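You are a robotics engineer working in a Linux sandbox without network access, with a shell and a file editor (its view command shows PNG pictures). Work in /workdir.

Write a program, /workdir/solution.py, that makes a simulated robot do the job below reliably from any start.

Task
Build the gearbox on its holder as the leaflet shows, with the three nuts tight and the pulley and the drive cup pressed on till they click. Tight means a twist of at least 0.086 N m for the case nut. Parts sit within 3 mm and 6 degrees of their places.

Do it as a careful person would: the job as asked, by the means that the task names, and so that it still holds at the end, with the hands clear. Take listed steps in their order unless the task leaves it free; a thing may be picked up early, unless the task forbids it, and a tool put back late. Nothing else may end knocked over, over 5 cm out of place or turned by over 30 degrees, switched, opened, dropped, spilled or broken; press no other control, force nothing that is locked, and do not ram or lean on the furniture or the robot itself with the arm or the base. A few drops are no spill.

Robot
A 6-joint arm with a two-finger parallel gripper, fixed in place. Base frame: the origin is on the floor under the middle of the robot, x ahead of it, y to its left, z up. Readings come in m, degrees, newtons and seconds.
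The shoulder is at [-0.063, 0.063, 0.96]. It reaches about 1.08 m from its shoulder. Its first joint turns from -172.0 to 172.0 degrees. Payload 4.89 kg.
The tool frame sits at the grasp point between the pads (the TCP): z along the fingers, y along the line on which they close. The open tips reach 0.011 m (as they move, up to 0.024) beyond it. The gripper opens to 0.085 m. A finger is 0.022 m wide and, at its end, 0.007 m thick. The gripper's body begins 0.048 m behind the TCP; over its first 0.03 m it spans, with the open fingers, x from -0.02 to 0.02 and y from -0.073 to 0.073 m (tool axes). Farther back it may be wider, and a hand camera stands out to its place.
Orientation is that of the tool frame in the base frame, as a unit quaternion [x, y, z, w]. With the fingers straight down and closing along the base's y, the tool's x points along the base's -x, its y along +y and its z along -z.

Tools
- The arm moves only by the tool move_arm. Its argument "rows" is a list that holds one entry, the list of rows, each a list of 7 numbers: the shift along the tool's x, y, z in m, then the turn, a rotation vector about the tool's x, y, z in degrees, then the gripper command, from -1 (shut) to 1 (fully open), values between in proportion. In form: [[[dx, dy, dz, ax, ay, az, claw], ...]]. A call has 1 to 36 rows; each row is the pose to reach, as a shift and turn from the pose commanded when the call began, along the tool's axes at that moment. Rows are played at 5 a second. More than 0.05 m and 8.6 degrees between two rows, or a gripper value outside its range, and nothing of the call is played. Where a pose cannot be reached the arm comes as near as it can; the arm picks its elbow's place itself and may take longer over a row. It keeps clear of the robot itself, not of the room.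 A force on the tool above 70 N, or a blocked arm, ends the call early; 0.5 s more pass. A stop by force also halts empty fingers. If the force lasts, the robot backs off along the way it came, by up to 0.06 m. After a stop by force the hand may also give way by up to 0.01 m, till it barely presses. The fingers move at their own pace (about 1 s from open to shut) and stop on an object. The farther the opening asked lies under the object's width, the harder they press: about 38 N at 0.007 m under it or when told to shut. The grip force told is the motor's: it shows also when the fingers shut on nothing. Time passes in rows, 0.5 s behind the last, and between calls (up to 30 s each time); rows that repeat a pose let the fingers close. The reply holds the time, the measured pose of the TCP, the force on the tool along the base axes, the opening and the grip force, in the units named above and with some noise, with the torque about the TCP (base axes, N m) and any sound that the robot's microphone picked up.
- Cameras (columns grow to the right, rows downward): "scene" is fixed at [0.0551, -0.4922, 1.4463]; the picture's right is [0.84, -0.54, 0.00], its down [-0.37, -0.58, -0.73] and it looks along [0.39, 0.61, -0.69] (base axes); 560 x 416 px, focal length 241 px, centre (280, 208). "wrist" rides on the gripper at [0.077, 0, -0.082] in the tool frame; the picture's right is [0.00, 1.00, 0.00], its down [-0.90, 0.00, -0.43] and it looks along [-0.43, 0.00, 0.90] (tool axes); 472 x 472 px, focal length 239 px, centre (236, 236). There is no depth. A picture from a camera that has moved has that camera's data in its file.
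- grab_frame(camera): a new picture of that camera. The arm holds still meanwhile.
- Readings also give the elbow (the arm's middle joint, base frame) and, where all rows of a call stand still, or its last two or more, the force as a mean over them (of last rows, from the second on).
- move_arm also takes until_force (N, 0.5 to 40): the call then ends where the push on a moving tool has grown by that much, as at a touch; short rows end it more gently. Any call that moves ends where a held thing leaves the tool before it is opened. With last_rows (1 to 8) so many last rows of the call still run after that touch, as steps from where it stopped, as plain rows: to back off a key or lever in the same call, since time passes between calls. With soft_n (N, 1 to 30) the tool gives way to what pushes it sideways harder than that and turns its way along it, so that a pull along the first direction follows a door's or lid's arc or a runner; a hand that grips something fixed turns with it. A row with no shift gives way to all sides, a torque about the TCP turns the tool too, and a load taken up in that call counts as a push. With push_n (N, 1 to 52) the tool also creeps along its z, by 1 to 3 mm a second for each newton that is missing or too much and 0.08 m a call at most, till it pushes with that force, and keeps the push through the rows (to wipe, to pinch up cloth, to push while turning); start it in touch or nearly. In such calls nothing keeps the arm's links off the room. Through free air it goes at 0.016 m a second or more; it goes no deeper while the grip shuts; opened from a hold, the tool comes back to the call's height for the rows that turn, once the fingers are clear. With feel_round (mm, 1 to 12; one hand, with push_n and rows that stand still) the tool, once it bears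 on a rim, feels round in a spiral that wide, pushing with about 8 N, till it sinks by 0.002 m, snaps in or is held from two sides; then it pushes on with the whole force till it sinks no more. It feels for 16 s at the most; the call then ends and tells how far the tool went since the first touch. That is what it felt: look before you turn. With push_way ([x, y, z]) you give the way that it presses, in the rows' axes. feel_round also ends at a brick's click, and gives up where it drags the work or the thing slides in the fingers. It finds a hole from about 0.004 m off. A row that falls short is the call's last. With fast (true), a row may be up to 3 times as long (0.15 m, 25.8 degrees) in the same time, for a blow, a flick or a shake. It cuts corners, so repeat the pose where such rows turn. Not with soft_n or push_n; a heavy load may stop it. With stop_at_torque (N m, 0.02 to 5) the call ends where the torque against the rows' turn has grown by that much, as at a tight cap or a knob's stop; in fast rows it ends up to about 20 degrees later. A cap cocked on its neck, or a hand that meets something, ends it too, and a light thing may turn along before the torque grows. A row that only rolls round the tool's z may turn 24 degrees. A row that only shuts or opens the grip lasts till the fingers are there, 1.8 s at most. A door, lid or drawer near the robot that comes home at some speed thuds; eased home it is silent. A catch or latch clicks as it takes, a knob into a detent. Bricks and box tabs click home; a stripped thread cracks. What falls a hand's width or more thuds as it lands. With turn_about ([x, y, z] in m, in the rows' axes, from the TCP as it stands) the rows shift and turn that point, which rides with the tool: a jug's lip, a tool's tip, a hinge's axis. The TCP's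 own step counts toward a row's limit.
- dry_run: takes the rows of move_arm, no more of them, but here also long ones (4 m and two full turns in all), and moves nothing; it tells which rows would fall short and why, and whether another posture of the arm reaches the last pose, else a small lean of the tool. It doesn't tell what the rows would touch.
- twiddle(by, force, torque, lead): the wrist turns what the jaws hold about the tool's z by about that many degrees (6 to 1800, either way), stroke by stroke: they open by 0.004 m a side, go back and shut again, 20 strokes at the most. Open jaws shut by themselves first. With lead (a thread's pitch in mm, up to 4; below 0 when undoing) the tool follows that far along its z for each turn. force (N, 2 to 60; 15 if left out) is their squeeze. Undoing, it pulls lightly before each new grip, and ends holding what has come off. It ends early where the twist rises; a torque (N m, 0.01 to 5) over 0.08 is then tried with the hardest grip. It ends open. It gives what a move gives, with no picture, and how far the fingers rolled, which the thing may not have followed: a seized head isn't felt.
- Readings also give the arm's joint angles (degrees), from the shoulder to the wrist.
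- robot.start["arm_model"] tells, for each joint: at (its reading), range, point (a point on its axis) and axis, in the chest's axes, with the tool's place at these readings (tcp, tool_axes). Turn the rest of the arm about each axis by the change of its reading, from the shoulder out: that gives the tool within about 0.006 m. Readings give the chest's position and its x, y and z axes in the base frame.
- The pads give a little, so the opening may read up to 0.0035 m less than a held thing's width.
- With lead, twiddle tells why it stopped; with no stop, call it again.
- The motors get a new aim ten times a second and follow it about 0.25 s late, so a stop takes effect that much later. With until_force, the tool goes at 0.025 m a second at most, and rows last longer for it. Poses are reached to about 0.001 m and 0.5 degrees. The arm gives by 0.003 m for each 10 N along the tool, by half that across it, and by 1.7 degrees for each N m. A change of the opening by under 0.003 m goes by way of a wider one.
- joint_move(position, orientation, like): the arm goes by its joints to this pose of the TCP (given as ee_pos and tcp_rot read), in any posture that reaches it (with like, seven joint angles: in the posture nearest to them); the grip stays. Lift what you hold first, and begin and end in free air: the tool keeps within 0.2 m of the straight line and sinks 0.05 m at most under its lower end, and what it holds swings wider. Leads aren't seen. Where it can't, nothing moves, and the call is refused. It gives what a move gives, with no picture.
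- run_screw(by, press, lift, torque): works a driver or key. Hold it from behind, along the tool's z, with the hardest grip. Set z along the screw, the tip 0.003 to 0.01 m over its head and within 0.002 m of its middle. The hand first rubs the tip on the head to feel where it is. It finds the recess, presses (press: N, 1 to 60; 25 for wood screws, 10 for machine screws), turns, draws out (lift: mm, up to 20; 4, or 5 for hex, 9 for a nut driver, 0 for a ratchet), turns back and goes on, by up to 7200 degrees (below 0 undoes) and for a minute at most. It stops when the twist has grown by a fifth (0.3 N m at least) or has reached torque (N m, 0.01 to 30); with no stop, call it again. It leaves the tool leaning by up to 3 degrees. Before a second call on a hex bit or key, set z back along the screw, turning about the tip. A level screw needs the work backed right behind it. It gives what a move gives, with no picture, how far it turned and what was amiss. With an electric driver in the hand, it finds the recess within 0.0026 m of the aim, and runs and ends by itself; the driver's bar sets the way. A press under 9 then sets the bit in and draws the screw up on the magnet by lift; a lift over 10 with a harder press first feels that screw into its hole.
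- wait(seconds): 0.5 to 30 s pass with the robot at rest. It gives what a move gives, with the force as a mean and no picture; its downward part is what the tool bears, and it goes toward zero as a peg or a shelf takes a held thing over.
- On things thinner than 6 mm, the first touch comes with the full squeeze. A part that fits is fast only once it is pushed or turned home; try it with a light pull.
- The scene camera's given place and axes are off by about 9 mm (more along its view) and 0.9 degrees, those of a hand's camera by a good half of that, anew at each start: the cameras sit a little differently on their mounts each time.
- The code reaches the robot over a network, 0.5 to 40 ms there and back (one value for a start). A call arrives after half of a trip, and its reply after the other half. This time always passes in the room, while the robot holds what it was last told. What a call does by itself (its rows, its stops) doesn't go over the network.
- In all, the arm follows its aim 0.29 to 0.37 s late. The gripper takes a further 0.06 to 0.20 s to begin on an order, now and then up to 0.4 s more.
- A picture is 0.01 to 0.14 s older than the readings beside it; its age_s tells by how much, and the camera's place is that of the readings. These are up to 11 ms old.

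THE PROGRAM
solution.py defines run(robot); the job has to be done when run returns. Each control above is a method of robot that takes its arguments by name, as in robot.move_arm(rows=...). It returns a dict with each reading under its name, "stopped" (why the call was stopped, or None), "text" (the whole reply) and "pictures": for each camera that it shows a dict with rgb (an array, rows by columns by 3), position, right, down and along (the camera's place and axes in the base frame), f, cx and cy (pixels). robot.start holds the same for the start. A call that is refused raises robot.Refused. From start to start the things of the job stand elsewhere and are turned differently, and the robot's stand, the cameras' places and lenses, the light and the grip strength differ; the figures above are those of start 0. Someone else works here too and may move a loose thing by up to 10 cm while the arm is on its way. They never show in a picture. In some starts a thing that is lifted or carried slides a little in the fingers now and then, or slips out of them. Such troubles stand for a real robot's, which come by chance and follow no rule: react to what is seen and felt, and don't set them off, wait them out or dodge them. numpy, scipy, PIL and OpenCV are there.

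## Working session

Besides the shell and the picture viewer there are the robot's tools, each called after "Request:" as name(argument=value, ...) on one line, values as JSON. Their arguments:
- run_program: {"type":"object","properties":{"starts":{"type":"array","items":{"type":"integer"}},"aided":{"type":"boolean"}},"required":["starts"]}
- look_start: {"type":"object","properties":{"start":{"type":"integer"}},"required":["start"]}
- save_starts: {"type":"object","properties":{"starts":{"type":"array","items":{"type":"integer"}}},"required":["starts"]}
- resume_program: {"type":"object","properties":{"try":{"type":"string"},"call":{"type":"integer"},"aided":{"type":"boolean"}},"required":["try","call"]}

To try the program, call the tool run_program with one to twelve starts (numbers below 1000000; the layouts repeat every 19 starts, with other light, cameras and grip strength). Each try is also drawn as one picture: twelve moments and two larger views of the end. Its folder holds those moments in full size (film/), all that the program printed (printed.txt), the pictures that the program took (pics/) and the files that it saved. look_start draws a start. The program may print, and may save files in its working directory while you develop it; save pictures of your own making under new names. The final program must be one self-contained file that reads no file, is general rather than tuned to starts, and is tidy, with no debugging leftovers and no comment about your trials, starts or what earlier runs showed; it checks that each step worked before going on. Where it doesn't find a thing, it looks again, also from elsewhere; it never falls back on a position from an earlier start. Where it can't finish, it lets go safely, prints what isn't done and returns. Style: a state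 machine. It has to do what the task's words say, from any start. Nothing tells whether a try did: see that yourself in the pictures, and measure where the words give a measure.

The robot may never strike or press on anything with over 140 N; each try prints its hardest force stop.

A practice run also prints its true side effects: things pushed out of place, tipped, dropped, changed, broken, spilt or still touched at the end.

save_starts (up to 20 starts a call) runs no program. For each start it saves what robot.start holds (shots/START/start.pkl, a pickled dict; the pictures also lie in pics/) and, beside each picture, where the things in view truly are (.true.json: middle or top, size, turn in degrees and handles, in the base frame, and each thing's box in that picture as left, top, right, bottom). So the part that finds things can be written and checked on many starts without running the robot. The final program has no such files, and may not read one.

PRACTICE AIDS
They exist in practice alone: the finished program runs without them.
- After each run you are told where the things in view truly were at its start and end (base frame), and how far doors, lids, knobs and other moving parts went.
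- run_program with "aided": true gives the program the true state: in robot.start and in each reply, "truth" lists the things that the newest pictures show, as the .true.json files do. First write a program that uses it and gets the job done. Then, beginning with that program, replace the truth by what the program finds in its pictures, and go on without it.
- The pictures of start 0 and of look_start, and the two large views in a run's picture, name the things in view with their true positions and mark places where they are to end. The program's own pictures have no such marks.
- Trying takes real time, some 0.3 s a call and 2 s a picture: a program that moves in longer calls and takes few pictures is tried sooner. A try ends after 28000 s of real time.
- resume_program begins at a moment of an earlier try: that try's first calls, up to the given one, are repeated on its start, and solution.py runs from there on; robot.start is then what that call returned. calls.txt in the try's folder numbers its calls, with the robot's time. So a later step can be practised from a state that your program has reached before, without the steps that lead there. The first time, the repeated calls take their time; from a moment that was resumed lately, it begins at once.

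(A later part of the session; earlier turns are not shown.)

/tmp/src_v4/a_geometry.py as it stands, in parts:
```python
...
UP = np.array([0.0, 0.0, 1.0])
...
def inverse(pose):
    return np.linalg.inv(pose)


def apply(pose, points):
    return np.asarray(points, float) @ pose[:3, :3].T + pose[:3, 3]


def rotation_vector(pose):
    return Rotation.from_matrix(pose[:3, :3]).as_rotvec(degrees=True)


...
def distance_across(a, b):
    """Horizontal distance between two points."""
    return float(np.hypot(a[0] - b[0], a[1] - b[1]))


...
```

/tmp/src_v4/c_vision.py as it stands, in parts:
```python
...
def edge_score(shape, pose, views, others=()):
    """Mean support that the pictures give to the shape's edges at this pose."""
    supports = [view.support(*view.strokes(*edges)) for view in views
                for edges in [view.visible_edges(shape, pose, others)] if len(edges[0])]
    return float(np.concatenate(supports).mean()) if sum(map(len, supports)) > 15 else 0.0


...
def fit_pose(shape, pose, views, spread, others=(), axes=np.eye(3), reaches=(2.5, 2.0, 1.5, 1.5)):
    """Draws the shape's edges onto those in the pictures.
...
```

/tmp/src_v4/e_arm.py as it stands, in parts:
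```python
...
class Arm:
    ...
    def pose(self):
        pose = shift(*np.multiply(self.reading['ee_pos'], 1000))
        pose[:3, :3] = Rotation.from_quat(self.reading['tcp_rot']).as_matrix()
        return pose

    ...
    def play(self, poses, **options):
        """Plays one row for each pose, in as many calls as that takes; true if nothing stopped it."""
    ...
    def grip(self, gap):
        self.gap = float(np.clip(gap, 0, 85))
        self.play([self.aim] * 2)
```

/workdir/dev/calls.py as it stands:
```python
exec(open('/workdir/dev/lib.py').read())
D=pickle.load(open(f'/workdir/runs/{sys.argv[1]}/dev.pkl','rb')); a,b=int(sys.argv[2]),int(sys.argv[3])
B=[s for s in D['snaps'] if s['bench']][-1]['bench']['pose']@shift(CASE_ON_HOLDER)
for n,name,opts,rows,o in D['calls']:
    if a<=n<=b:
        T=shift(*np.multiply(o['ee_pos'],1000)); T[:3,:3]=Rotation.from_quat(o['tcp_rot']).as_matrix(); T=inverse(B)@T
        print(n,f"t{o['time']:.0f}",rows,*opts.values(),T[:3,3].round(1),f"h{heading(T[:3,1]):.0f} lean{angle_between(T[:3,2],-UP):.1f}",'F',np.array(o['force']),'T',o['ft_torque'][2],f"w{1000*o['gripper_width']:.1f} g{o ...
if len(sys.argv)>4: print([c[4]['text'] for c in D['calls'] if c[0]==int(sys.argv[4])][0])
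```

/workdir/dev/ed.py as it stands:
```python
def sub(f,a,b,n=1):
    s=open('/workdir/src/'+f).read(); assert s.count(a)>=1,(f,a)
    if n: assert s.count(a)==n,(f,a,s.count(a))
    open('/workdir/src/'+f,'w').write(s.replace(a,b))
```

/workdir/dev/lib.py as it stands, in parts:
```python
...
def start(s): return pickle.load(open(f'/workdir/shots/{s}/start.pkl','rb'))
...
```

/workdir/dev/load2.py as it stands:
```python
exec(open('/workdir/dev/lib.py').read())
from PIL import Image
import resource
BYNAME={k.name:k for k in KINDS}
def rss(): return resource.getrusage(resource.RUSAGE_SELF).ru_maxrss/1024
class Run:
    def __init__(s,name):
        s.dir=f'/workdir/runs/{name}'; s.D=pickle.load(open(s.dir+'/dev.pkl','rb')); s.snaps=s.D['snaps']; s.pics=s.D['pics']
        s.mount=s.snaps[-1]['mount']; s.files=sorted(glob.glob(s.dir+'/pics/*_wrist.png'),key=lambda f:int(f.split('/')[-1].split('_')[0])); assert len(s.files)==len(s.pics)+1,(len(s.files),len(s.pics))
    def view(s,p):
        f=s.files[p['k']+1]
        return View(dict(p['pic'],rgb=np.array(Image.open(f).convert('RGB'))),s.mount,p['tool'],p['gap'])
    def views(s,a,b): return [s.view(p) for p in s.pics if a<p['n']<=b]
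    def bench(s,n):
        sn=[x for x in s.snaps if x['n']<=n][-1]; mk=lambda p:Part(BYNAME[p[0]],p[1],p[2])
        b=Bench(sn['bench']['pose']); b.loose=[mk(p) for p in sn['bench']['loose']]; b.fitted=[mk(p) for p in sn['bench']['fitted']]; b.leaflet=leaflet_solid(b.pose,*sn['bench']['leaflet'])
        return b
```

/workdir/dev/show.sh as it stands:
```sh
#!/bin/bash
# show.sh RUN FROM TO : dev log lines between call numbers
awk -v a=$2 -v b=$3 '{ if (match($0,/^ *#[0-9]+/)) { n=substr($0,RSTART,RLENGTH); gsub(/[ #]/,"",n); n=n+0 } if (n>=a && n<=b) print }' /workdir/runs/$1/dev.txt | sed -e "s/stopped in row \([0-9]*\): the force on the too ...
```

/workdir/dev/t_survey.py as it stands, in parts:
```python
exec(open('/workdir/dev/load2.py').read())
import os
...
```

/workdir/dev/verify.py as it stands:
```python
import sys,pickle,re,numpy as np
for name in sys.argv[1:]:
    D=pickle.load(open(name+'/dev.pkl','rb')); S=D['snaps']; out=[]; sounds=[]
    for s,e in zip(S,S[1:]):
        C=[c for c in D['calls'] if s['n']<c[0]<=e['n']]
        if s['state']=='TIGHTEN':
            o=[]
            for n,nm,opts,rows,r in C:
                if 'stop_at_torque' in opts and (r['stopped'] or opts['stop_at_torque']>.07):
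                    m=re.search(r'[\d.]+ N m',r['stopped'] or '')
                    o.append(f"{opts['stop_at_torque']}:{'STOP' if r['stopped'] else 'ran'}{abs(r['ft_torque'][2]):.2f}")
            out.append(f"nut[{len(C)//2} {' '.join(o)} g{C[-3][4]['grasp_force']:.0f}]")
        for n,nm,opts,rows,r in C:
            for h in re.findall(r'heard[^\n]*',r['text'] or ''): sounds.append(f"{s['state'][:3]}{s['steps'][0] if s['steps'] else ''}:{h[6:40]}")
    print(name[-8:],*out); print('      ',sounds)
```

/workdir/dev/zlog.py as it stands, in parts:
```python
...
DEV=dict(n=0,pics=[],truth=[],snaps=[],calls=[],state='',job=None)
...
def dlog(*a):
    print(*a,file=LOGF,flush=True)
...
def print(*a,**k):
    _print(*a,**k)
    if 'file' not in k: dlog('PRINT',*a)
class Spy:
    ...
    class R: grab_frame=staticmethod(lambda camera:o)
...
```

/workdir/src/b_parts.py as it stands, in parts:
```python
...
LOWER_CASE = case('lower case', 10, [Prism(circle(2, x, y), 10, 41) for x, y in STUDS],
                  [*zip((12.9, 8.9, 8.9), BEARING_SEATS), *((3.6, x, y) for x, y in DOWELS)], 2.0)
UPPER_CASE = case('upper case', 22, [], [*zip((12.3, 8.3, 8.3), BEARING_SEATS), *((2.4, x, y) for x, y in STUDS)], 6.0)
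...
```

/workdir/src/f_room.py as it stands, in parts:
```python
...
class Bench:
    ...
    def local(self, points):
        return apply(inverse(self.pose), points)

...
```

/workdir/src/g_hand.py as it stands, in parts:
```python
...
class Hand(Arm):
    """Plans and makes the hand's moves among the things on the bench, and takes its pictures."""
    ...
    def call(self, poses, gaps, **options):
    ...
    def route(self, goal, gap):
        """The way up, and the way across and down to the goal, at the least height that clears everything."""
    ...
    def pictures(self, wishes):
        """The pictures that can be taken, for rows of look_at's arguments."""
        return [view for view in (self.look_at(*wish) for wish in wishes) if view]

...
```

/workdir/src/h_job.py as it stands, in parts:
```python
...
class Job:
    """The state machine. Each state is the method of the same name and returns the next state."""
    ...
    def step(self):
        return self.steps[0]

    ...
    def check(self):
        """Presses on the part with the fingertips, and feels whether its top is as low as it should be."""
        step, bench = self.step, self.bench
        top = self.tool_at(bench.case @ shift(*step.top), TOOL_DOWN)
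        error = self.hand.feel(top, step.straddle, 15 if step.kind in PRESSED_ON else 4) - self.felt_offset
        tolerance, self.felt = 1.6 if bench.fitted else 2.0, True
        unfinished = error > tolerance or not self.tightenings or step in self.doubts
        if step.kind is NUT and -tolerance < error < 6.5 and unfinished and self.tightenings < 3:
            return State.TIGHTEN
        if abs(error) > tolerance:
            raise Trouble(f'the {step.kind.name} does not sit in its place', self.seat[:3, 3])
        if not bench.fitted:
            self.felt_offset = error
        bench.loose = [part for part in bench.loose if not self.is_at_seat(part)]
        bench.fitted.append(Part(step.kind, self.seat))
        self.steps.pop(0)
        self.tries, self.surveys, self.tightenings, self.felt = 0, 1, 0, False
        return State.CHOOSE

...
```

Request:
run_program(starts=[119,132,125,116,129,130,117,123,138,151,124,128], aided=true)

```text
start 119: the program ran to its end; ended at 1591 s after 772 calls; force stops 0; side effects: none; picture: runs/023_start119/film.png
truly, at the start (base frame, m): lower gear case middle [0.55, 0.498, 0.762], turned 94.0 degrees; upper gear case middle [0.447, 0.197, 0.752], turned -138.0 degrees; large ball bearing middle [0.698, 0.325, 0.745], turned 42.0 degrees; differential gear middle [0.543, 0.352, 0.773], turned 47.0 degrees; large bearing carrier middle [0.417, 0.098, 0.746], turned -61.0 degrees; small ball bearing middle [0.365, 0.363, 0.743], turned -134.0 degrees; idler gear middle [0.398, 0.475, 0.756], turned 117.0 degrees; small bearing carrier middle [0.579, 0.146, 0.748], turned 125.0 degrees; top shaft middle [0.579, 0.282, 0.773], turned 44.0 degrees; small bearing carrier middle [0.646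, 0.188, 0.748], turned -100.0 degrees; case nut middle [0.555, 0.412, 0.75], turned -165.0 degrees; case nut middle [0.438, 0.409, 0.748], turned -106.0 degrees; case nut middle [0.637, 0.112, 0.75], turned 109.0 degrees; belt pulley middle [0.693, 0.247, 0.748], turned 88.0 degrees; drive cup middle [0.513, 0.105, 0.755], turned -13.0 degrees
truly, at the end (base frame, m): lower gear case middle [0.583, 0.304, 0.77], turned -90.0 degrees; upper gear case middle [0.583, 0.303, 0.771], turned -90.0 degrees; large bearing carrier middle [0.583, 0.336, 0.783], turned 42.0 degrees; small bearing carrier middle [0.583, 0.303, 0.783], turned -146.0 degrees; small bearing carrier middle [0.583, 0.279, 0.783], turned -17.0 degrees; case nut middle [0.583, 0.254, 0.789], turned -122.0 degrees; case nut middle [0.562, 0.318, 0.789], turned -119.0 degrees; case nut middle [0.603, 0.318, 0.789], turned 41.0 degrees; belt pulley middle [0.583, 0.279, 0.796], turned 163.0 degrees; drive cup middle [0.583, 0.336, 0.803], turned 81.0 degrees; leaflet middle [0.896, 0.317, 0.873], turned -91.0 degrees
pick: the differential gear is not where it was
The gearbox is built.

start 132: the program ran to its end; ended at 1484 s after 713 calls; force stops 0; side effects: none; picture: runs/023_start132/film.png
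truly, at the start (base frame, m): lower gear case middle [0.187, 0.688, 0.762], turned 67.0 degrees; upper gear case middle [0.35, 0.373, 0.753], turned 3.0 degrees; large ball bearing middle [0.124, 0.749, 0.745], turned 2.0 degrees; differential gear middle [0.218, 0.846, 0.764], turned -132.0 degrees; large bearing carrier middle [0.223, 0.592, 0.748], turned 170.0 degrees; small ball bearing middle [0.33, 0.79, 0.745], turned -159.0 degrees; idler gear middle [0.363, 0.541, 0.766], turned 59.0 degrees; small bearing carrier middle [0.469, 0.492, 0.748], turned -65.0 degrees; top shaft middle [0.39, 0.755, 0.765], turned 41.0 degrees; small bearing carrier middle [0.489, 0.545, 0.748], turned 27.0 degrees; case nut middle [0.441, 0.599, 0.75], turned -135.0 degrees; case nut middle [0.419, 0.454, 0.75], turned 118.0 degrees; case nut middle [0.44, 0.684, 0.75], turned -24.0 degrees; belt pulley middle [0.512, 0.399, 0.748], turned 175.0 degrees; drive cup middle [0.591, 0.522, 0.755], turned 171.0 degrees; leaflet middle [0.504, 0.828, 0.873], turned -46.0 degrees
truly, at the end (base frame, m): lower gear case middle [0.339, 0.556, 0.77], turned -46.0 degrees; upper gear case middle [0.339, 0.556, 0.771], turned -46.0 degrees; large bearing carrier middle [0.316, 0.579, 0.783], turned -102.0 degrees; small bearing carrier middle [0.339, 0.556, 0.783], turned 27.0 degrees; small bearing carrier middle [0.356, 0.539, 0.783], turned 123.0 degrees; case nut middle [0.343, 0.581, 0.789], turned 147.0 degrees; case nut middle [0.314, 0.552, 0.789], turned 137.0 degrees; case nut middle [0.374, 0.521, 0.789], turned 37.0 degrees; belt pulley middle [0.356, 0.539, 0.796], turned -85.0 degrees; drive cup middle [0.316, 0.58, 0.803], turned -84.0 degrees; leaflet middle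 [0.504, 0.828, 0.873], turned -46.0 degrees
The gearbox is built.

start 125: the program ran to its end; ended at 1399 s after 708 calls; force stops 0; side effects: none; picture: runs/023_start125/film.png
truly, at the start (base frame, m): lower gear case middle [0.445, -0.428, 0.762], turned -16.0 degrees; upper gear case middle [0.252, -0.733, 0.753], turned 133.0 degrees; large ball bearing middle [0.37, -0.722, 0.745], turned -59.0 degrees; differential gear middle [0.381, -0.641, 0.773], turned 79.0 degrees; large bearing carrier middle [0.364, -0.826, 0.748], turned 86.0 degrees; small ball bearing middle [0.351, -0.331, 0.743], turned 94.0 degrees; idler gear middle [0.621, -0.496, 0.758], turned 122.0 degrees; small bearing carrier middle [0.309, -0.471, 0.746], turned -150.0 degrees; small ball bearing middle [0.645, -0.394, 0.743], turned 175.0 degrees; top shaft middle [0.538, -0.683, 0.765], turned -18.0 degrees; small bearing carrier middle [0.421, -0.847, 0.748], turned 157.0 degrees; case nut middle [0.348, -0.88, 0.75], turned -123.0 degrees; case nut middle [0.306, -0.834, 0.75], turned 162.0 degrees; case nut middle [0.329, -0.687, 0.75], turned 80.0 degrees; belt pulley middle [0.446, -0.718, 0.748], turned 83.0 degrees; drive cup middle [0.182, -0.498, 0.753], turned -110.0 degrees
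truly, at the end (base frame, m): lower gear case middle [0.415, -0.622, 0.77], turned -136.0 degrees; upper gear case middle [0.415, -0.622, 0.771], turned -136.0 degrees; large bearing carrier middle [0.438, -0.599, 0.783], turned 27.0 degrees; small bearing carrier middle [0.398, -0.639, 0.783], turned 146.0 degrees; small bearing carrier middle [0.414, -0.622, 0.783], turned 93.0 degrees; case nut middle [0.379, -0.656, 0.789], turned 150.0 degrees; case nut middle [0.411, -0.597, 0.789], turned -157.0 degrees; case nut middle [0.439, -0.626, 0.789], turned 41.0 degrees; belt pulley middle [0.398, -0.639, 0.796], turned 26.0 degrees; drive cup middle [0.438, -0.599, 0.803], turned -156.0 degrees; leaflet middle [0.623, -0.841, 0.873], turned -135.0 degrees
The gearbox is built.

start 116: the program ran to its end; ended at 1548 s after 784 calls; force stops 0; side effects: none; picture: runs/023_start116/film.png
truly, at the start (base frame, m): lower gear case middle [0.237, -0.546, 0.762], turned -39.0 degrees; upper gear case middle [0.47, -0.861, 0.753], turned -30.0 degrees; large ball bearing middle [0.468, -0.773, 0.745], turned -79.0 degrees; differential gear middle [0.446, -0.441, 0.764], turned 50.0 degrees; large bearing carrier middle [0.208, -0.651, 0.746], turned 15.0 degrees; small ball bearing middle [0.364, -0.535, 0.745], turned -112.0 degrees; idler gear middle [0.39, -0.461, 0.758], turned -8.0 degrees; small bearing carrier middle [0.518, -0.671, 0.748], turned 154.0 degrees; small ball bearing middle [0.537, -0.608, 0.745], turned 126.0 degrees; top shaft middle [0.474, -0.648, 0.765], turned 5.0 degrees; small bearing carrier middle [0.36, -0.823, 0.748], turned 157.0 degrees; case nut middle [0.473, -0.341, 0.748], turned -44.0 degrees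; case nut middle [0.471, -0.719, 0.75], turned 125.0 degrees; case nut middle [0.397, -0.96, 0.75], turned -130.0 degrees; belt pulley middle [0.291, -0.898, 0.748], turned -174.0 degrees; drive cup middle [0.215, -0.714, 0.753], turned 157.0 degrees
truly, at the end (base frame, m): lower gear case middle [0.383, -0.696, 0.77], turned -90.0 degrees; upper gear case middle [0.383, -0.696, 0.771], turned -90.0 degrees; large bearing carrier middle [0.383, -0.664, 0.783], turned 9.0 degrees; idler gear middle [0.383, -0.697, 0.772], turned -17.0 degrees; small bearing carrier middle [0.384, -0.72, 0.783], turned 125.0 degrees; small bearing carrier middle [0.383, -0.696, 0.783], turned 147.0 degrees; case nut middle [0.363, -0.682, 0.789], turned -151.0 degrees; case nut middle [0.404, -0.682, 0.789], turned 119.0 degrees; case nut middle [0.384, -0.746, 0.789], turned -102.0 degrees; belt pulley middle [0.383, -0.72, 0.796], turned -176.0 degrees; drive cup middle [0.383, -0.664, 0.803], turned 157.0 degrees; leaflet middle [0.7, -0.699, 0.873], turned -89.0 degrees
pick: the small bearing is not where it was
The gearbox is built.

start 129: the program ran to its end; ended at 1304 s after 670 calls; force stops 0; side effects: none; picture: runs/023_start129/film.png
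truly, at the start (base frame, m): lower gear case middle [0.617, -0.018, 0.762], turned -160.0 degrees; upper gear case middle [0.865, 0.113, 0.753], turned -136.0 degrees; large ball bearing middle [0.512, 0.191, 0.745], turned 82.0 degrees; differential gear middle [0.723, 0.436, 0.763], turned -157.0 degrees; large bearing carrier middle [0.915, -0.122, 0.748], turned -75.0 degrees; small ball bearing middle [0.538, 0.031, 0.743], turned -36.0 degrees; idler gear middle [0.541, 0.264, 0.758], turned -139.0 degrees; small bearing carrier middle [0.703, 0.176, 0.748], turned 171.0 degrees; small ball bearing middle [0.825, 0.155, 0.745], turned 60.0 degrees; top shaft middle [0.921, -0.033, 0.765], turned 137.0 degrees; small bearing carrier middle [0.941, 0.073, 0.748], turned -84.0 degrees; case nut middle [0.55, 0.326, 0.748], turned 42.0 degrees; case nut middle [0.623, 0.14, 0.75], turned 38.0 degrees; case nut middle [0.728, -0.149, 0.748], turned 69.0 degrees; belt pulley middle [0.812, -0.077, 0.748], turned 94.0 degrees; drive cup middle [0.87, -0.062, 0.755], turned 10.0 degrees
truly, at the end (base frame, m): lower gear case middle [0.763, 0.061, 0.77], turned -46.0 degrees; upper gear case middle [0.763, 0.061, 0.771], turned -46.0 degrees; large bearing carrier middle [0.74, 0.084, 0.783], turned -107.0 degrees; small bearing carrier middle [0.78, 0.044, 0.783], turned 124.0 degrees; small bearing carrier middle [0.763, 0.061, 0.783], turned -125.0 degrees; case nut middle [0.738, 0.057, 0.789], turned -89.0 degrees; case nut middle [0.768, 0.086, 0.789], turned 14.0 degrees; case nut middle [0.798, 0.026, 0.789], turned 20.0 degrees; belt pulley middle [0.78, 0.044, 0.796], turned 65.0 degrees; drive cup middle [0.74, 0.084, 0.803], turned -30.0 degrees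; leaflet middle [0.975, 0.282, 0.873], turned -45.0 degrees
The gearbox is built.

start 130: the program ran to its end; ended at 1479 s after 708 calls; force stops 0; side effects: none; picture: runs/023_start130/film.png
truly, at the start (base frame, m): lower gear case middle [0.486, 0.137, 0.762], turned -36.0 degrees; upper gear case middle [0.442, 0.299, 0.751], turned 77.0 degrees; large ball bearing middle [0.557, 0.362, 0.745], turned -108.0 degrees; differential gear middle [0.583, 0.356, 0.764], turned -84.0 degrees; large bearing carrier middle [0.691, 0.078, 0.748], turned 110.0 degrees; small ball bearing middle [0.494, 0.396, 0.743], turned 114.0 degrees; idler gear middle [0.71, 0.265, 0.758], turned 9.0 degrees; small bearing carrier middle [0.663, 0.148, 0.748], turned -147.0 degrees; small ball bearing middle [0.749, 0.209, 0.745], turned 165.0 degrees; top shaft middle [0.77, 0.172, 0.765], turned 5.0 degrees; small bearing carrier middle [0.776, 0.089, 0.748], turned 119.0 degrees; case nut middle [0.559, 0.236, 0.75], turned 124.0 degrees; case nut middle [0.456, 0.032, 0.748], turned -105.0 degrees; belt pulley middle [0.768, 0.293, 0.748], turned 27.0 degrees; drive cup middle [0.601, 0.01, 0.755], turned -178.0 degrees
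truly, at the end (base frame, m): lower gear case middle [0.633, 0.254, 0.77], turned -90.0 degrees; upper gear case middle [0.633, 0.254, 0.771], turned -90.0 degrees; large bearing carrier middle [0.633, 0.286, 0.783], turned -160.0 degrees; small bearing carrier middle [0.633, 0.23, 0.783], turned -63.0 degrees; small bearing carrier middle [0.633, 0.253, 0.783], turned -151.0 degrees; case nut middle [0.654, 0.268, 0.789], turned 45.0 degrees; case nut middle [0.632, 0.204, 0.789], turned 43.0 degrees; case nut middle [0.613, 0.268, 0.789], turned -82.0 degrees; belt pulley middle [0.633, 0.23, 0.796], turned 111.0 degrees; drive cup middle [0.633, 0.286, 0.803], turned -76.0 degrees; leaflet middle [0.945, 0.289, 0.873], turned -88.0 degrees
pick: the drive cup is not where it was
The gearbox is built.

start 117: the program ran to its end; ended at 1374 s after 701 calls; force stops 0; side effects: none; picture: runs/023_start117/film.png
truly, at the start (base frame, m): lower gear case middle [0.603, 0.583, 0.762], turned 47.0 degrees; upper gear case middle [0.723, 0.235, 0.753], turned 75.0 degrees; large ball bearing middle [0.625, 0.243, 0.745], turned -41.0 degrees; differential gear middle [0.842, 0.647, 0.765], turned 76.0 degrees; large bearing carrier middle [0.836, 0.478, 0.748], turned 158.0 degrees; small ball bearing middle [0.608, 0.386, 0.745], turned -146.0 degrees; idler gear middle [0.831, 0.274, 0.758], turned 139.0 degrees; top shaft middle [0.781, 0.388, 0.765], turned -80.0 degrees; small bearing carrier middle [0.785, 0.116, 0.748], turned 53.0 degrees; case nut middle [0.507, 0.403, 0.748], turned 119.0 degrees; case nut middle [0.632, 0.194, 0.75], turned 162.0 degrees; belt pulley middle [0.541, 0.346, 0.746], turned -14.0 degrees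; drive cup middle [0.807, 0.211, 0.755], turned -139.0 degrees; stripped gear middle [0.698, -0.095, 0.759], turned -90.0 degrees; foam wheel middle [0.683, -0.26, 0.826], turned -90.0 degrees; new gear middle [0.683, -0.26, 0.796], turned -90.0 degrees
truly, at the end (base frame, m): lower gear case middle [0.683, 0.354, 0.77], turned -90.0 degrees; upper gear case middle [0.683, 0.354, 0.771], turned -90.0 degrees; large bearing carrier middle [0.683, 0.386, 0.783], turned -122.0 degrees; small bearing carrier middle [0.683, 0.33, 0.783], turned -34.0 degrees; small bearing carrier middle [0.683, 0.353, 0.783], turned 146.0 degrees; case nut middle [0.703, 0.368, 0.789], turned 25.0 degrees; case nut middle [0.683, 0.304, 0.789], turned 43.0 degrees; case nut middle [0.662, 0.368, 0.789], turned 154.0 degrees; belt pulley middle [0.683, 0.33, 0.796], turned 50.0 degrees; drive cup middle [0.683, 0.386, 0.803], turned -54.0 degrees; leaflet middle [0.999, 0.318, 0.873], turned -89.0 degrees
The gearbox is built.

start 123: the program ran to its end; ended at 1447 s after 741 calls; force stops 0; side effects: none; picture: runs/023_start123/film.png
truly, at the start (base frame, m): lower gear case middle [0.4, 0.385, 0.76], turned -106.0 degrees; upper gear case middle [0.612, 0.177, 0.753], turned 14.0 degrees; large ball bearing middle [0.772, 0.438, 0.745], turned 97.0 degrees; differential gear middle [0.695, 0.609, 0.764], turned -176.0 degrees; large bearing carrier middle [0.495, 0.346, 0.746], turned -57.0 degrees; idler gear middle [0.756, 0.33, 0.758], turned -107.0 degrees; small bearing carrier middle [0.647, 0.501, 0.748], turned -114.0 degrees; top shaft middle [0.793, 0.515, 0.765], turned -171.0 degrees; small bearing carrier middle [0.629, 0.096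, 0.748], turned 91.0 degrees; case nut middle [0.494, 0.608, 0.748], turned 73.0 degrees; case nut middle [0.796, 0.552, 0.75], turned 163.0 degrees; belt pulley middle [0.749, 0.269, 0.748], turned -176.0 degrees; drive cup middle [0.485, 0.268, 0.753], turned -133.0 degrees
truly, at the end (base frame, m): lower gear case middle [0.633, 0.354, 0.77], turned -90.0 degrees; upper gear case middle [0.633, 0.354, 0.771], turned -90.0 degrees; large bearing carrier middle [0.633, 0.386, 0.783], turned 12.0 degrees; small bearing carrier middle [0.634, 0.33, 0.783], turned -61.0 degrees; small bearing carrier middle [0.633, 0.353, 0.783], turned -171.0 degrees; case nut middle [0.653, 0.368, 0.789], turned 52.0 degrees; case nut middle [0.612, 0.368, 0.789], turned 45.0 degrees; case nut middle [0.633, 0.304, 0.789], turned 140.0 degrees; belt pulley middle [0.634, 0.33, 0.796], turned -95.0 degrees; drive cup middle [0.633, 0.386, 0.803], turned -56.0 degrees; leaflet middle [0.944, 0.311, 0.873], turned -90.0 degrees
The gearbox is built.

start 138: the program ran to its end; ended at 1507 s after 712 calls; force stops 0; side effects: none; picture: runs/023_start138/film.png
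truly, at the start (base frame, m): lower gear case middle [0.55, 0.498, 0.762], turned 94.0 degrees; upper gear case middle [0.447, 0.197, 0.752], turned -138.0 degrees; large ball bearing middle [0.698, 0.325, 0.745], turned 42.0 degrees; differential gear middle [0.543, 0.352, 0.773], turned 47.0 degrees; large bearing carrier middle [0.417, 0.098, 0.746], turned -61.0 degrees; small ball bearing middle [0.365, 0.363, 0.743], turned -134.0 degrees; idler gear middle [0.398, 0.475, 0.756], turned 117.0 degrees; small bearing carrier middle [0.579, 0.146, 0.748], turned 125.0 degrees; top shaft middle [0.579, 0.282, 0.773], turned 44.0 degrees; small bearing carrier middle [0.646, 0.188, 0.748], turned -100.0 degrees; case nut middle [0.555, 0.412, 0.75], turned -165.0 degrees; case nut middle [0.438, 0.409, 0.748], turned -106.0 degrees; case nut middle [0.637, 0.112, 0.75], turned 109.0 degrees; belt pulley middle [0.693, 0.247, 0.748], turned 88.0 degrees; drive cup middle [0.513, 0.105, 0.755], turned -13.0 degrees
truly, at the end (base frame, m): lower gear case middle [0.583, 0.304, 0.77], turned -90.0 degrees; upper gear case middle [0.583, 0.304, 0.771], turned -91.0 degrees; large bearing carrier middle [0.583, 0.336, 0.783], turned 38.0 degrees; small bearing carrier middle [0.582, 0.28, 0.783], turned -149.0 degrees; small bearing carrier middle [0.583, 0.303, 0.783], turned -11.0 degrees; case nut middle [0.604, 0.318, 0.789], turned 93.0 degrees; case nut middle [0.563, 0.318, 0.789], turned -130.0 degrees; case nut middle [0.583, 0.254, 0.789], turned 177.0 degrees; belt pulley middle [0.583, 0.28, 0.796], turned 171.0 degrees; drive cup middle [0.583, 0.336, 0.803], turned 82.0 degrees; leaflet middle [0.896, 0.317, 0.873], turned -91.0 degrees
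The gearbox is built.

start 151: the program ran to its end; ended at 1484 s after 719 calls; force stops 0; side effects: none; picture: runs/023_start151/film.png
truly, at the start (base frame, m): lower gear case middle [0.187, 0.688, 0.762], turned 67.0 degrees; upper gear case middle [0.35, 0.373, 0.753], turned 3.0 degrees; differential gear middle [0.218, 0.846, 0.764], turned -132.0 degrees; idler gear middle [0.363, 0.541, 0.766], turned 59.0 degrees; small bearing carrier middle [0.469, 0.492, 0.748], turned -65.0 degrees; small bearing carrier middle [0.489, 0.545, 0.748], turned 27.0 degrees; case nut middle [0.441, 0.599, 0.75], turned -135.0 degrees; case nut middle [0.419, 0.454, 0.75], turned 118.0 degrees; case nut middle [0.44, 0.684, 0.75], turned -24.0 degrees; belt pulley middle [0.512, 0.399, 0.748], turned 175.0 degrees; drive cup middle [0.591, 0.522, 0.755], turned 171.0 degrees; stripped gear middle [0.667, 0.25, 0.759], turned -45.0 degrees; leaflet middle [0.504, 0.828, 0.873], turned -46.0 degrees
truly, at the end (base frame, m): lower gear case middle [0.339, 0.556, 0.77], turned -45.0 degrees; upper gear case middle [0.338, 0.557, 0.771], turned -45.0 degrees; large bearing carrier middle [0.316, 0.579, 0.783], turned -137.0 degrees; small bearing carrier middle [0.356, 0.539, 0.783], turned 32.0 degrees; small bearing carrier middle [0.339, 0.556, 0.783], turned 124.0 degrees; case nut middle [0.374, 0.521, 0.789], turned -69.0 degrees; case nut middle [0.314, 0.552, 0.789], turned 138.0 degrees; case nut middle [0.343, 0.581, 0.789], turned -100.0 degrees; belt pulley middle [0.356, 0.539, 0.796], turned -85.0 degrees; drive cup middle [0.316, 0.579, 0.803], turned -83.0 degrees; leaflet middle [0.504, 0.828, 0.873], turned -46.0 degrees
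insert: the large carrier slipped out of the fingers
The gearbox is built.

start 124: the program ran to its end; ended at 1348 s after 668 calls; force stops 0; side effects: none; picture: runs/023_start124/film.png
truly, at the start (base frame, m): lower gear case middle [0.474, 0.512, 0.762], turned 171.0 degrees; upper gear case middle [0.506, 0.169, 0.753], turned 178.0 degrees; large ball bearing middle [0.655, 0.223, 0.745], turned -125.0 degrees; differential gear middle [0.781, 0.685, 0.765], turned -19.0 degrees; large bearing carrier middle [0.744, 0.346, 0.748], turned 135.0 degrees; small ball bearing middle [0.674, 0.637, 0.745], turned -41.0 degrees; idler gear middle [0.458, 0.41, 0.756], turned 42.0 degrees; small bearing carrier middle [0.705, 0.187, 0.748], turned 117.0 degrees; small ball bearing middle [0.602, 0.539, 0.745], turned 56.0 degrees; top shaft middle [0.761, 0.212, 0.765], turned 44.0 degrees; small bearing carrier middle [0.513, 0.416, 0.746], turned 135.0 degrees; case nut middle [0.494, 0.328, 0.748], turned 94.0 degrees; case nut middle [0.798, 0.604, 0.75], turned -140.0 degrees; case nut middle [0.588, 0.664, 0.75], turned -165.0 degrees; belt pulley middle [0.724, 0.455, 0.748], turned 156.0 degrees; drive cup middle [0.668, 0.591, 0.755], turned 86.0 degrees
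truly, at the end (base frame, m): lower gear case middle [0.633, 0.404, 0.77], turned -90.0 degrees; upper gear case middle [0.633, 0.404, 0.771], turned -91.0 degrees; large bearing carrier middle [0.633, 0.436, 0.783], turned -154.0 degrees; small bearing carrier middle [0.633, 0.38, 0.783], turned -164.0 degrees; small bearing carrier middle [0.633, 0.403, 0.783], turned -161.0 degrees; case nut middle [0.612, 0.418, 0.789], turned 93.0 degrees; case nut middle [0.633, 0.354, 0.789], turned -92.0 degrees; case nut middle [0.653, 0.418, 0.789], turned 82.0 degrees; belt pulley middle [0.633, 0.38, 0.796], turned 177.0 degrees; drive cup middle [0.633, 0.436, 0.803], turned 138.0 degrees; leaflet middle [0.943, 0.376, 0.873], turned -90.0 degrees
The gearbox is built.

start 128: the program ran to its end; ended at 1825 s after 735 calls; force stops 0; side effects: none; picture: runs/023_start128/film.png
truly, at the start (base frame, m): lower gear case middle [0.297, -0.491, 0.76], turned 163.0 degrees; upper gear case middle [0.174, -0.621, 0.751], turned -148.0 degrees; large ball bearing middle [0.519, -0.555, 0.745], turned -109.0 degrees; differential gear middle [0.409, -0.786, 0.765], turned 156.0 degrees; large bearing carrier middle [0.322, -0.822, 0.748], turned -111.0 degrees; small ball bearing middle [0.245, -0.736, 0.745], turned -166.0 degrees; idler gear middle [0.521, -0.425, 0.756], turned -81.0 degrees; small bearing carrier middle [0.249, -0.864, 0.748], turned -127.0 degrees; small ball bearing middle [0.448, -0.738, 0.745], turned 169.0 degrees; top shaft middle [0.26, -0.814, 0.765], turned -102.0 degrees; small bearing carrier middle [0.36, -0.891, 0.748], turned 153.0 degrees; case nut middle [0.409, -0.6, 0.75], turned 9.0 degrees; case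 nut middle [0.678, -0.548, 0.748], turned 172.0 degrees; case nut middle [0.481, -0.614, 0.75], turned -54.0 degrees; belt pulley middle [0.386, -0.846, 0.748], turned 100.0 degrees; drive cup middle [0.212, -0.78, 0.755], turned 91.0 degrees
truly, at the end (base frame, m): lower gear case middle [0.355, -0.697, 0.77], turned -178.0 degrees; upper gear case middle [0.174, -0.621, 0.751], turned -148.0 degrees; large ball bearing middle [0.519, -0.555, 0.745], turned -109.0 degrees; differential gear middle [0.409, -0.786, 0.765], turned 156.0 degrees; large bearing carrier middle [0.322, -0.822, 0.748], turned -111.0 degrees; small ball bearing middle [0.333, -0.721, 0.758], turned -16.0 degrees; idler gear middle [0.521, -0.425, 0.756], turned -82.0 degrees; small bearing carrier middle [0.249, -0.864, 0.748], turned -127.0 degrees; top shaft middle [0.26, -0.814, 0.765], turned -102.0 degrees; small bearing carrier middle [0.36, -0.891, 0.748], turned 153.0 degrees; case nut middle [0.409, -0.6, 0.75], turned 9.0 degrees; case nut middle [0.481, -0.614, 0.75], turned -54.0 degrees; belt pulley middle [0.386, -0.846, 0.748], turned 100.0 degrees; drive cup middle [0.212, -0.78, 0.755], turned 91.0 degrees; leaflet middle [0.57, -0.9, 0.873], turned -135.0 degrees
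insert: the lower case slipped out of the fingers
check: the small bearing does not sit in its place
pick: the fingers met something beside the small bearing
pick: a move fell short: None
pick: the small bearing is not where it was
check: the small bearing does not sit in its place
pick: a move fell short: None
check: the small bearing does not sit in its place
check: the small bearing does not sit in its place
check: the small bearing does not sit in its place
insert: the small bearing slipped out of the fingers
check: the small bearing does not sit in its place
check: the small bearing does not sit in its place
Not done: small bearing at 33, 0 mm
Not done: large bearing at 0, 0 mm
Not done: top shaft at 56, 0 mm
Not done: idler gear at 33, 0 mm
Not done: differential gear at 0, 0 mm
Not done: upper case at 0, 0 mm
Not done: small carrier at 56, 0 mm
Not done: small carrier at 33, 0 mm
Not done: large carrier at 0, 0 mm
Not done: case nut at 18.2, 20.4 mm
Not done: case nut at 18.2, -20.4 mm
Not done: case nut at 82, 0 mm
Not done: drive cup at 0, 0 mm
Not done: belt pulley at 56, 0 mm
```

```bash
cd /workdir; dev/show.sh 023_start128 50 150 230 | head -50; python dev/calls.py 023_start128 66 80
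```

```text
#56 t=99 PICK lower case at 0, 0 mm tries 0 [lower case [-102.7 -175.9   10.1] lean 0 w53.5 p0 c0.0 play 14 aside False]
    refit moved [-0.   0.2 -0.3] like 1.10 lean 1.2 err [-0.1 -0.2 -0.3] tilt 0 yaw -0.6
    refit moved [-0.1 -0.1 -0.3] like 1.08 lean 0.6 err [-0.2 -0.2 -0.7] tilt 0 yaw -0.6
    gripped w 53.6
#71 t=153 INSERT lower case at 0, 0 mm tries 0
    #72 {} tcp [17.7  1.5 53.9] F [-0.7 -0.2  0.1] Tz 0.04 w 0.1 stopped in row 18: the held thing left the tool; the commanded pose is now the measured one 
PRINT insert: the lower case slipped out of the fingers
#72 t=157 CHECK lower case at 0, 0 mm tries 1
    #77 {uf: 4} tcp [60.1  0.2 34.3] F [-0.2 -0.3  0.5] Tz 0.0 w 14.1 TOUCH r8 
    felt 0.1
#78 t=171 PICK small bearing at 56, 0 mm tries 0 [small bearing [-35.7 105.2  -4.6] lean 0 w16 p0 c0.0 play 14 aside False]
    refit moved [ 0.1 -0.1 -0. ] like 1.24 lean 0.0 err [-0.1  0.1  0.2] tilt 0
    refit moved [ 0.  0. -0.] like 1.10 lean 0.0 err [-0.   0.1  0.2] tilt 0
    gripped w 16.1
#89 t=189 INSERT small bearing at 56, 0 mm tries 0
    held [ 0.4 -0.1 28.1] axis [  -0.1   -0.  -100. ] w 16.1 err [0.6 0.2 1.2] tilt 0
    #101 {uf: 5} tcp [56.8  0.  37. ] F [-0.4  0.6 -0.5] Tz -0.02 w 16.1 TOUCH r7 
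#104 t=209 CHECK small bearing at 56, 0 mm tries 0
    #108 {uf: 4} tcp [55.3  1.3 41. ] F [-0.6 -0.3 -0.3] Tz 0.0 w 0.3 TOUCH r5 
    felt 4.4
PRINT check: the small bearing does not sit in its place
#109 t=217 LOOK_AROUND small bearing at 56, 0 mm tries 1
    cpu 45
    15 loose: small bearing [107. -39.  -5.] lean 0/0 like 1.02 e 87.9; top shaft [152.  26.  15.] lean 0/0 like 0.76 e 0.9; small bearing [30.  0. 13.] lean 0/0 like 0.64 e 0.3 missing []
    TRUE [(array([107., -39.,  -5.]), 0), (array([30.,  0., 13.]), 0)]
#128 t=249 PICK small bearing at 56, 0 mm tries 1 [small bearing [30.1  0.2 13.4] lean 0 w16 p0 c0.0 play 14 aside True]
    refit moved [-0.1 -0.1  0. ] like 0.69 lean 0.0 err [0.1 0.1 0.2] tilt 0
    refit moved [-0.2  0.1  0. ] like 0.59 lean 0.0 err [ 0.9 -0.9  0.2] tilt 1
    #142 {uf: 6} tcp [55.6  0.4 58.6] F [ 0.6 -1.5  3.6] Tz -0.02 w 29.8 TOUCH r3 
PRINT pick: the fingers met something beside the small bearing
#143 t=301 LOOK_AROUND small bearing at 56, 0 mm tries 2
    cpu 62
    14 loose: small bearing [107. -39.  -5.] lean 0/0 like 1.00 e 86.5; top shaft [152.  26.  15.] lean 0/0 like 0.75 e 1.0 missing ['small bearing']
    TRUE [(array([107., -39.,  -5.]), 0), (array([ 27., -10.,  13.]), 0)]
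66 t146 1 [ -83.3 -164.5   12.4] h-152 lean0.9 F [ 0.2  1.  -0.8] T 0.0 w67.2 g0.1 
67 t147 1 [ -82.4 -163.3   11.2] h-152 lean0.9 F [0.5 0.4 0.5] T 0.01 w67.2 g0.1 
68 t148 1 [ -83.5 -164.4   11.3] h-152 lean0.9 F [0.2 0.5 0.2] T -0.01 w67.2 g0.1 
69 t149 1 [ -82.5 -163.7   11.2] h-152 lean0.9 F [0.3 0.1 0.2] T 0.0 w67.2 g0.1 
70 t151 2 [ -82.3 -163.8   11.2] h-152 lean0.8 F [0.7 0.1 1.1] T 0.03 w53.6 g20.2 
71 t153 8 [ -82.5 -162.6   23.1] h-152 lean0.8 F [ 1.  -0.2 -0.8] T 0.0 w53.6 g20.6 
72 t157 20 [17.7  1.5 53.9] h-89 lean0.5 F [-0.7 -0.2  0.1] T 0.04 w0.1 g11.2 stopped in row 18: the held thing left the tool; the command
73 t158 2 [17.3  1.  74.4] h-89 lean0.5 F [1.3 0.7 0. ] T 0.0 w0.1 g11.9 
74 t163 22 [55.5 -0.9 74.8] h112 lean0.5 F [-0.1 -0.2 -0.5] T 0.0 w14.1 g0.2 
75 t166 8 [59.5 -0.8 74.8] h90 lean0.3 F [ 0.1 -0.1  0.8] T 0.01 w14.1 g0.0 
76 t168 7 4 [60.3 -0.8 41.7] h90 lean0.3 F [ 0.3  0.1 -0.6] T 0.01 w14.1 g0.1 
77 t170 8 4 [60.1  0.2 34.3] h90 lean0.3 F [-0.2 -0.3  0.5] T 0.0 w14.1 g0.1 stopped in row 8: the force on the tool changed by as much a
78 t171 2 [59.4 -0.1 43.9] h90 lean0.3 F [ 0.4 -0.4 -0.6] T 0.04 w14.1 g0.0 
79 t173 3 [58.6  0.1 73.5] h90 lean0.3 F [0.1 0.7 0.8] T -0.01 w14.1 g0.1 
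80 t176 13 [ 24.9 154.5  74.6] h145 lean0.1 F [ 0.5 -0.2  0.1] T 0.01 w30.1 g0.0 
```

```bash
cd /workdir; cat > /tmp/a7.py <<'E'
exec(open('/workdir/dev/load2.py').read())
import os
for d in sorted(glob.glob('/workdir/runs/02[23]_*')):
    name=os.path.basename(d)
    try: R=Run(name)
    except Exception as e: print(name,'ERR'); continue
    for s,nx in zip(R.snaps,R.snaps[1:]):
        if s['state']=='LOOK_AROUND' and (0<len(s['bench']['fitted'])<=3 or name=='022_start113' and s['n']==123):
            b=R.bench(s['n']); V=R.views(s['n'],nx['n'])
            if len(V)<8: continue
            V=V[-4:]
            out=[]
            for v in V:
                p=fit_pose(LOWER_CASE.shape,b.case,[v],[3,3,1,3,3,5]); e=inverse(b.case)@p
                out.append(f'{edge_score(LOWER_CASE.shape,b.case,[v]):.2f}/{edge_score(LOWER_CASE.shape,p,[v]):.2f}')
            p=fit_pose(LOWER_CASE.shape,b.case,V[1:3],[3,3,1,3,3,5]); e=inverse(b.case)@p
            print(name,s['n'],*out,f'{edge_score(LOWER_CASE.shape,p,V[1:3]):.2f}',e[:3,3],rotation_vector(e)); break
E
python /tmp/a7.py; cat dev/drops.py; grep -h -B3 "slipped out" runs/021_*/dev.txt runs/023_*/dev.txt runs/01[789]_*/dev.txt | grep "left the tool" | sed 's/F \[.*stopped in//; s/: the held.*//' 
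```

```text
022_start100 149 0.55/0.60 0.59/0.63 0.59/0.61 0.59/0.66 0.62 [-0.17  0.57 -0.67] [0.58 0.11 0.17]
022_start102 128 0.62/0.63 0.61/0.61 0.63/0.64 0.59/0.60 0.63 [ 0.14  0.15 -0.67] [0.96 0.03 0.16]
022_start104 105 0.59/0.60 0.63/0.64 0.58/0.62 0.65/0.67 0.63 [ 0.3   0.38 -0.84] [0.62 0.07 0.02]
022_start105 99 0.57/0.62 0.62/0.66 0.63/0.65 0.62/0.68 0.65 [-0.19  0.38 -0.62] [0.54 0.22 0.12]
022_start108 128 0.54/0.54 0.57/0.58 0.55/0.56 0.61/0.60 0.57 [-0.05  0.37 -1.1 ] [0.85 0.16 0.06]
022_start109 156 0.57/0.64 0.59/0.60 0.62/0.65 0.62/0.63 0.62 [-0.35  0.1  -0.02] [ 0.58 -0.07  0.04]
022_start111 127 0.58/0.60 0.61/0.63 0.59/0.61 0.60/0.67 0.63 [ 0.3   0.51 -0.59] [0.52 0.1  0.15]
022_start113 123 0.17/0.21 0.19/0.28 0.20/0.24 0.16/0.19 0.26 [-0.66 -1.34  1.25] [-1.81  2.14  0.45]
022_start96 108 0.62/0.63 0.63/0.65 0.66/0.67 0.67/0.68 0.66 [ 0.21  0.1  -0.24] [ 0.64 -0.04  0.34]
022_start97 142 0.65/0.65 0.56/0.57 0.59/0.59 0.60/0.60 0.58 [ 0.34  0.07 -0.42] [-0.12  0.09  0.11]
022_start98 149 0.60/0.61 0.62/0.65 0.62/0.64 0.65/0.68 0.64 [ 0.41  0.26 -0.45] [0.69 0.16 0.11]
023_start116 99 0.65/0.65 0.54/0.57 0.59/0.60 0.60/0.61 0.58 [-0.08  0.5  -0.43] [ 0.08  0.   -0.03]
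023_start128 109 0.09/0.10 0.12/0.17 0.10/0.14 0.13/0.16 0.15 [-0.48 -0.75 -0.69] [-0.59  0.05 -0.33]

# ---- dev: forced drops
P_DROP=[.15,.75,.75,.75,.1,.15,.1,.1,.8,.8,.8,.8,.8,.8,.25,.25]
P_WORK=.1
MOST_TRIES=11
_init=Job.__init__
def init(self,robot):
    _init(self,robot)
    rng=DEV['rng']=np.random.default_rng(int(np.sum(robot.start['pictures']['scene']['rgb'])) if 'scene' in robot.start['pictures'] else 0)
    keep=11+rng.integers(3); self.steps=[s for i,s in enumerate(STEPS) if s.kind is not NUT or i==keep]
    DEV['drops']={} if RESUME else {s:rng.random()<P_WORK for s,p in zip(STEPS,P_DROP) if rng.random()<p}; DEV['fails']=0
Job.__init__=init
_travel=Hand.travel
def travel(self,goal,gap=None):
    job=DEV['job']
    if self.kind and DEV['state']=='insert' and job.step in DEV['drops']:
        work=DEV['drops'].pop(job.step); rise,onward=self.route(goal,self.gap); poses=rise+onward
        far=[LOWER_CASE.shape.prisms[0].distance(apply(inverse(self.bench.case),apply(p@self.held,self.kind.shape.middle))*[1,1,0]+UP) for p in poses]
        ks=[k for k,f in enumerate(far) if (f<8)==work] or [0]
        ks=[k for k in ks if k>=len(rise)-2] or ks; k=min(len(poses)-1,ks[DEV['rng'].integers(len(ks))]); poses+=[poses[-1]]*8
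        dlog(f"    DROP {self.kind.name} work={work} row {k}/{len(poses)-8} at {self.bench.local(apply(poses[k]@self.held,self.kind.shape.middle))}")
        first=max(0,k-20); self.play(poses[:first]); w=self.band.width+10
        rows=poses[first:k+3]; rows+=rows[-1:]*4; self.call(rows,[0]*(k-first)+[w]*3+[0]*4); self.grip(0); dlog('    still held')
    return _travel(self,goal,gap)
Hand.travel=travel
_finish=Job.finish
def finish(self):
    if self.steps and self.bench.loose and DEV['fails']<1 and not self.hand.kind:
        DEV['fails']+=1; print('DEVFAIL',self.step); self.steps.pop(0); self.tries,self.surveys,self.tightenings,self.felt=0,3,0,False
        return State.CHOOSE
    return _finish(self)
Job.finish=finish
    #183 {} tcp [  92.7 -119.8   76.5]  row 12
    #284 {} tcp [-198.2   82.2   74.1]  row 8
    #72 {} tcp [17.7  1.5 53.9]  row 18
    #475 {} tcp [ 51.6 -26.   77.8]  row 12
    #435 {} tcp [-46.2 -34.5  94.2]  row 10
    #119 {} tcp [32.8 -0.1 52.3]  row 18
    #286 {} tcp [-103.7   -5.7   75.4]  row 10
    #489 {} tcp [101.9  -2.7  93.1]  row 13
    #360 {} tcp [60.1 56.  91.1]  row 9
```

```bash
cd /workdir; cat > /tmp/e3.py <<'E'
exec(open('/workdir/dev/ed.py').read())
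sub('h_job.py','''        if abs(error) > tolerance:
            raise''','''        if abs(error) > tolerance or step.kind is LOWER_CASE and not self.sees_case_in_place():
            raise''')
sub('h_job.py','''    def finish(self):''','''    def sees_case_in_place(self):
        """The lower case feels just as low when it lies askew beside the dowels."""
        views = self.hand.pictures([(self.bench.pose[:3, 3] + 10 * UP, 160, 0, 15)])
        return edge_score(LOWER_CASE.shape, self.seat, views) > 0.36

    def finish(self):''')
E
python /tmp/e3.py
cat > dev/drops_case.py <<'E'

# ---- dev: forced drops of the cases near the holder
_init=Job.__init__
def init(self,robot):
    _init(self,robot)
    DEV['rng']=np.random.default_rng(int(np.sum(robot.start['pictures']['scene']['rgb'])) if 'scene' in robot.start['pictures'] else 0)
    self.steps=self.steps[:8]
    DEV['drops']={} if RESUME else {LOWER_CASE:2,UPPER_CASE:2}
Job.__init__=init
_travel=Hand.travel
def travel(self,goal,gap=None):
    job=DEV['job']
    if self.kind and DEV['state']=='insert' and DEV['drops'].get(self.kind):
        DEV['drops'][self.kind]-=1; rise,onward=self.route(goal,self.gap); poses=rise+onward
        far=[distance_across(p[:3,3],goal[:3,3]) for p in poses]
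        ks=[k for k,f in enumerate(far) if 3<f<(110 if DEV['drops'][self.kind] else 60) and k>=len(rise)-1] or [len(poses)-1]
        k=ks[DEV['rng'].integers(len(ks))]; poses+=[poses[-1]]*8; k=max(0,k-1)
        dlog(f"    DROP {self.kind.name} row {k}/{len(poses)-8} at {self.bench.local(apply(poses[k]@self.held,self.kind.shape.middle))}")
        first=max(0,k-20); self.play(poses[:first]); w=self.band.width+10
        rows=poses[first:k+3]; rows+=rows[-1:]*4; self.call(rows,[0]*(k-first)+[w]*3+[0]*4); self.grip(0); dlog('    still held')
    return _travel(self,goal,gap)
Hand.travel=travel
MOST_TRIES=9
E
python dev/mk.py --extra dev/drops_case.py; python dev/verify.py runs/023_* | cut -c1-150
```

```text
start116 nut[15 0.06:STOP0.02 0.095:STOP0.12 0.3:ran0.12 g26] nut[15 0.06:STOP0.08 0.095:STOP0.10 0.3:ran0.12 g26] nut[13 0.06:STOP0.05 0.095:STOP0.10
       ['INS14: snap', 'INS15: snap']
start117 nut[15 0.06:STOP0.06 0.095:STOP0.02 0.3:ran0.10 g28] nut[15 0.06:STOP0.03 0.095:STOP0.08 0.3:ran0.06 g28] nut[12 0.06:STOP0.07 0.095:STOP0.11
       ['INS14: snap', 'INS15: snap']
start119 nut[15 0.06:STOP0.03 0.095:STOP0.05 0.3:ran0.15 g21] nut[14 0.06:STOP0.07 0.095:STOP0.03 0.3:ran0.08 g21] nut[15 0.06:STOP0.03 0.095:STOP0.04
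       ['INS14: snap', 'INS15: snap']
start123 nut[15 0.06:STOP0.03 0.095:STOP0.09 0.3:ran0.11 g24] nut[15 0.06:STOP0.02 0.095:STOP0.05 0.3:ran0.08 g25] nut[15 0.06:STOP0.05 0.095:STOP0.08
       ['INS14: snap', 'INS15: snap']
start124 nut[13 0.06:STOP0.06 0.095:STOP0.03 0.3:ran0.12 g20] nut[13 0.06:STOP0.05 0.095:STOP0.00 0.3:ran0.04 g19] nut[15 0.06:STOP0.06 0.095:STOP0.07
       ['INS14: snap', 'INS15: snap']
start125 nut[15 0.06:STOP0.06 0.095:STOP0.02 0.3:ran0.09 g23] nut[15 0.06:STOP0.03 0.095:STOP0.06 0.3:ran0.09 g21] nut[15 0.06:STOP0.01 0.095:STOP0.06
       ['INS14: snap', 'INS15: snap']
start128
       []
start129 nut[15 0.06:STOP0.02 0.095:STOP0.04 0.3:ran0.09 g22] nut[15 0.06:STOP0.00 0.095:STOP0.06 0.3:ran0.04 g21] nut[16 0.06:STOP0.02 0.095:ran0.05 
       ['INS14: snap', 'INS15: snap']
start130 nut[13 0.06:STOP0.02 0.095:STOP0.01 0.3:ran0.13 g23] nut[13 0.06:STOP0.04 0.095:ran0.04 0.06:STOP0.05 0.095:STOP0.09 0.3:ran0.05 g23] nut[11 
       ['INS14: snap', 'INS15: snap']
start132 nut[13 0.06:STOP0.05 0.095:ran0.07 0.06:STOP0.08 0.095:STOP0.06 0.3:ran0.09 g22] nut[13 0.06:STOP0.03 0.095:ran0.07 0.06:STOP0.06 0.095:STOP0
       ['INS14: snap', 'INS15: snap']
start138 nut[15 0.06:STOP0.05 0.095:STOP0.10 0.3:ran0.11 g24] nut[16 0.06:STOP0.02 0.095:STOP0.01 0.3:ran0.09 g33] nut[12 0.06:STOP0.04 0.095:STOP0.10
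       ['INS14: snap', 'INS15: snap']
start151 nut[13 0.06:STOP0.00 0.095:STOP0.11 0.3:ran0.10 g20] nut[15 0.06:STOP0.06 0.095:STOP0.06 0.3:ran0.05 g19] nut[15 0.06:STOP0.03 0.095:STOP0.07
       ['INS14: snap', 'INS15: snap']
```

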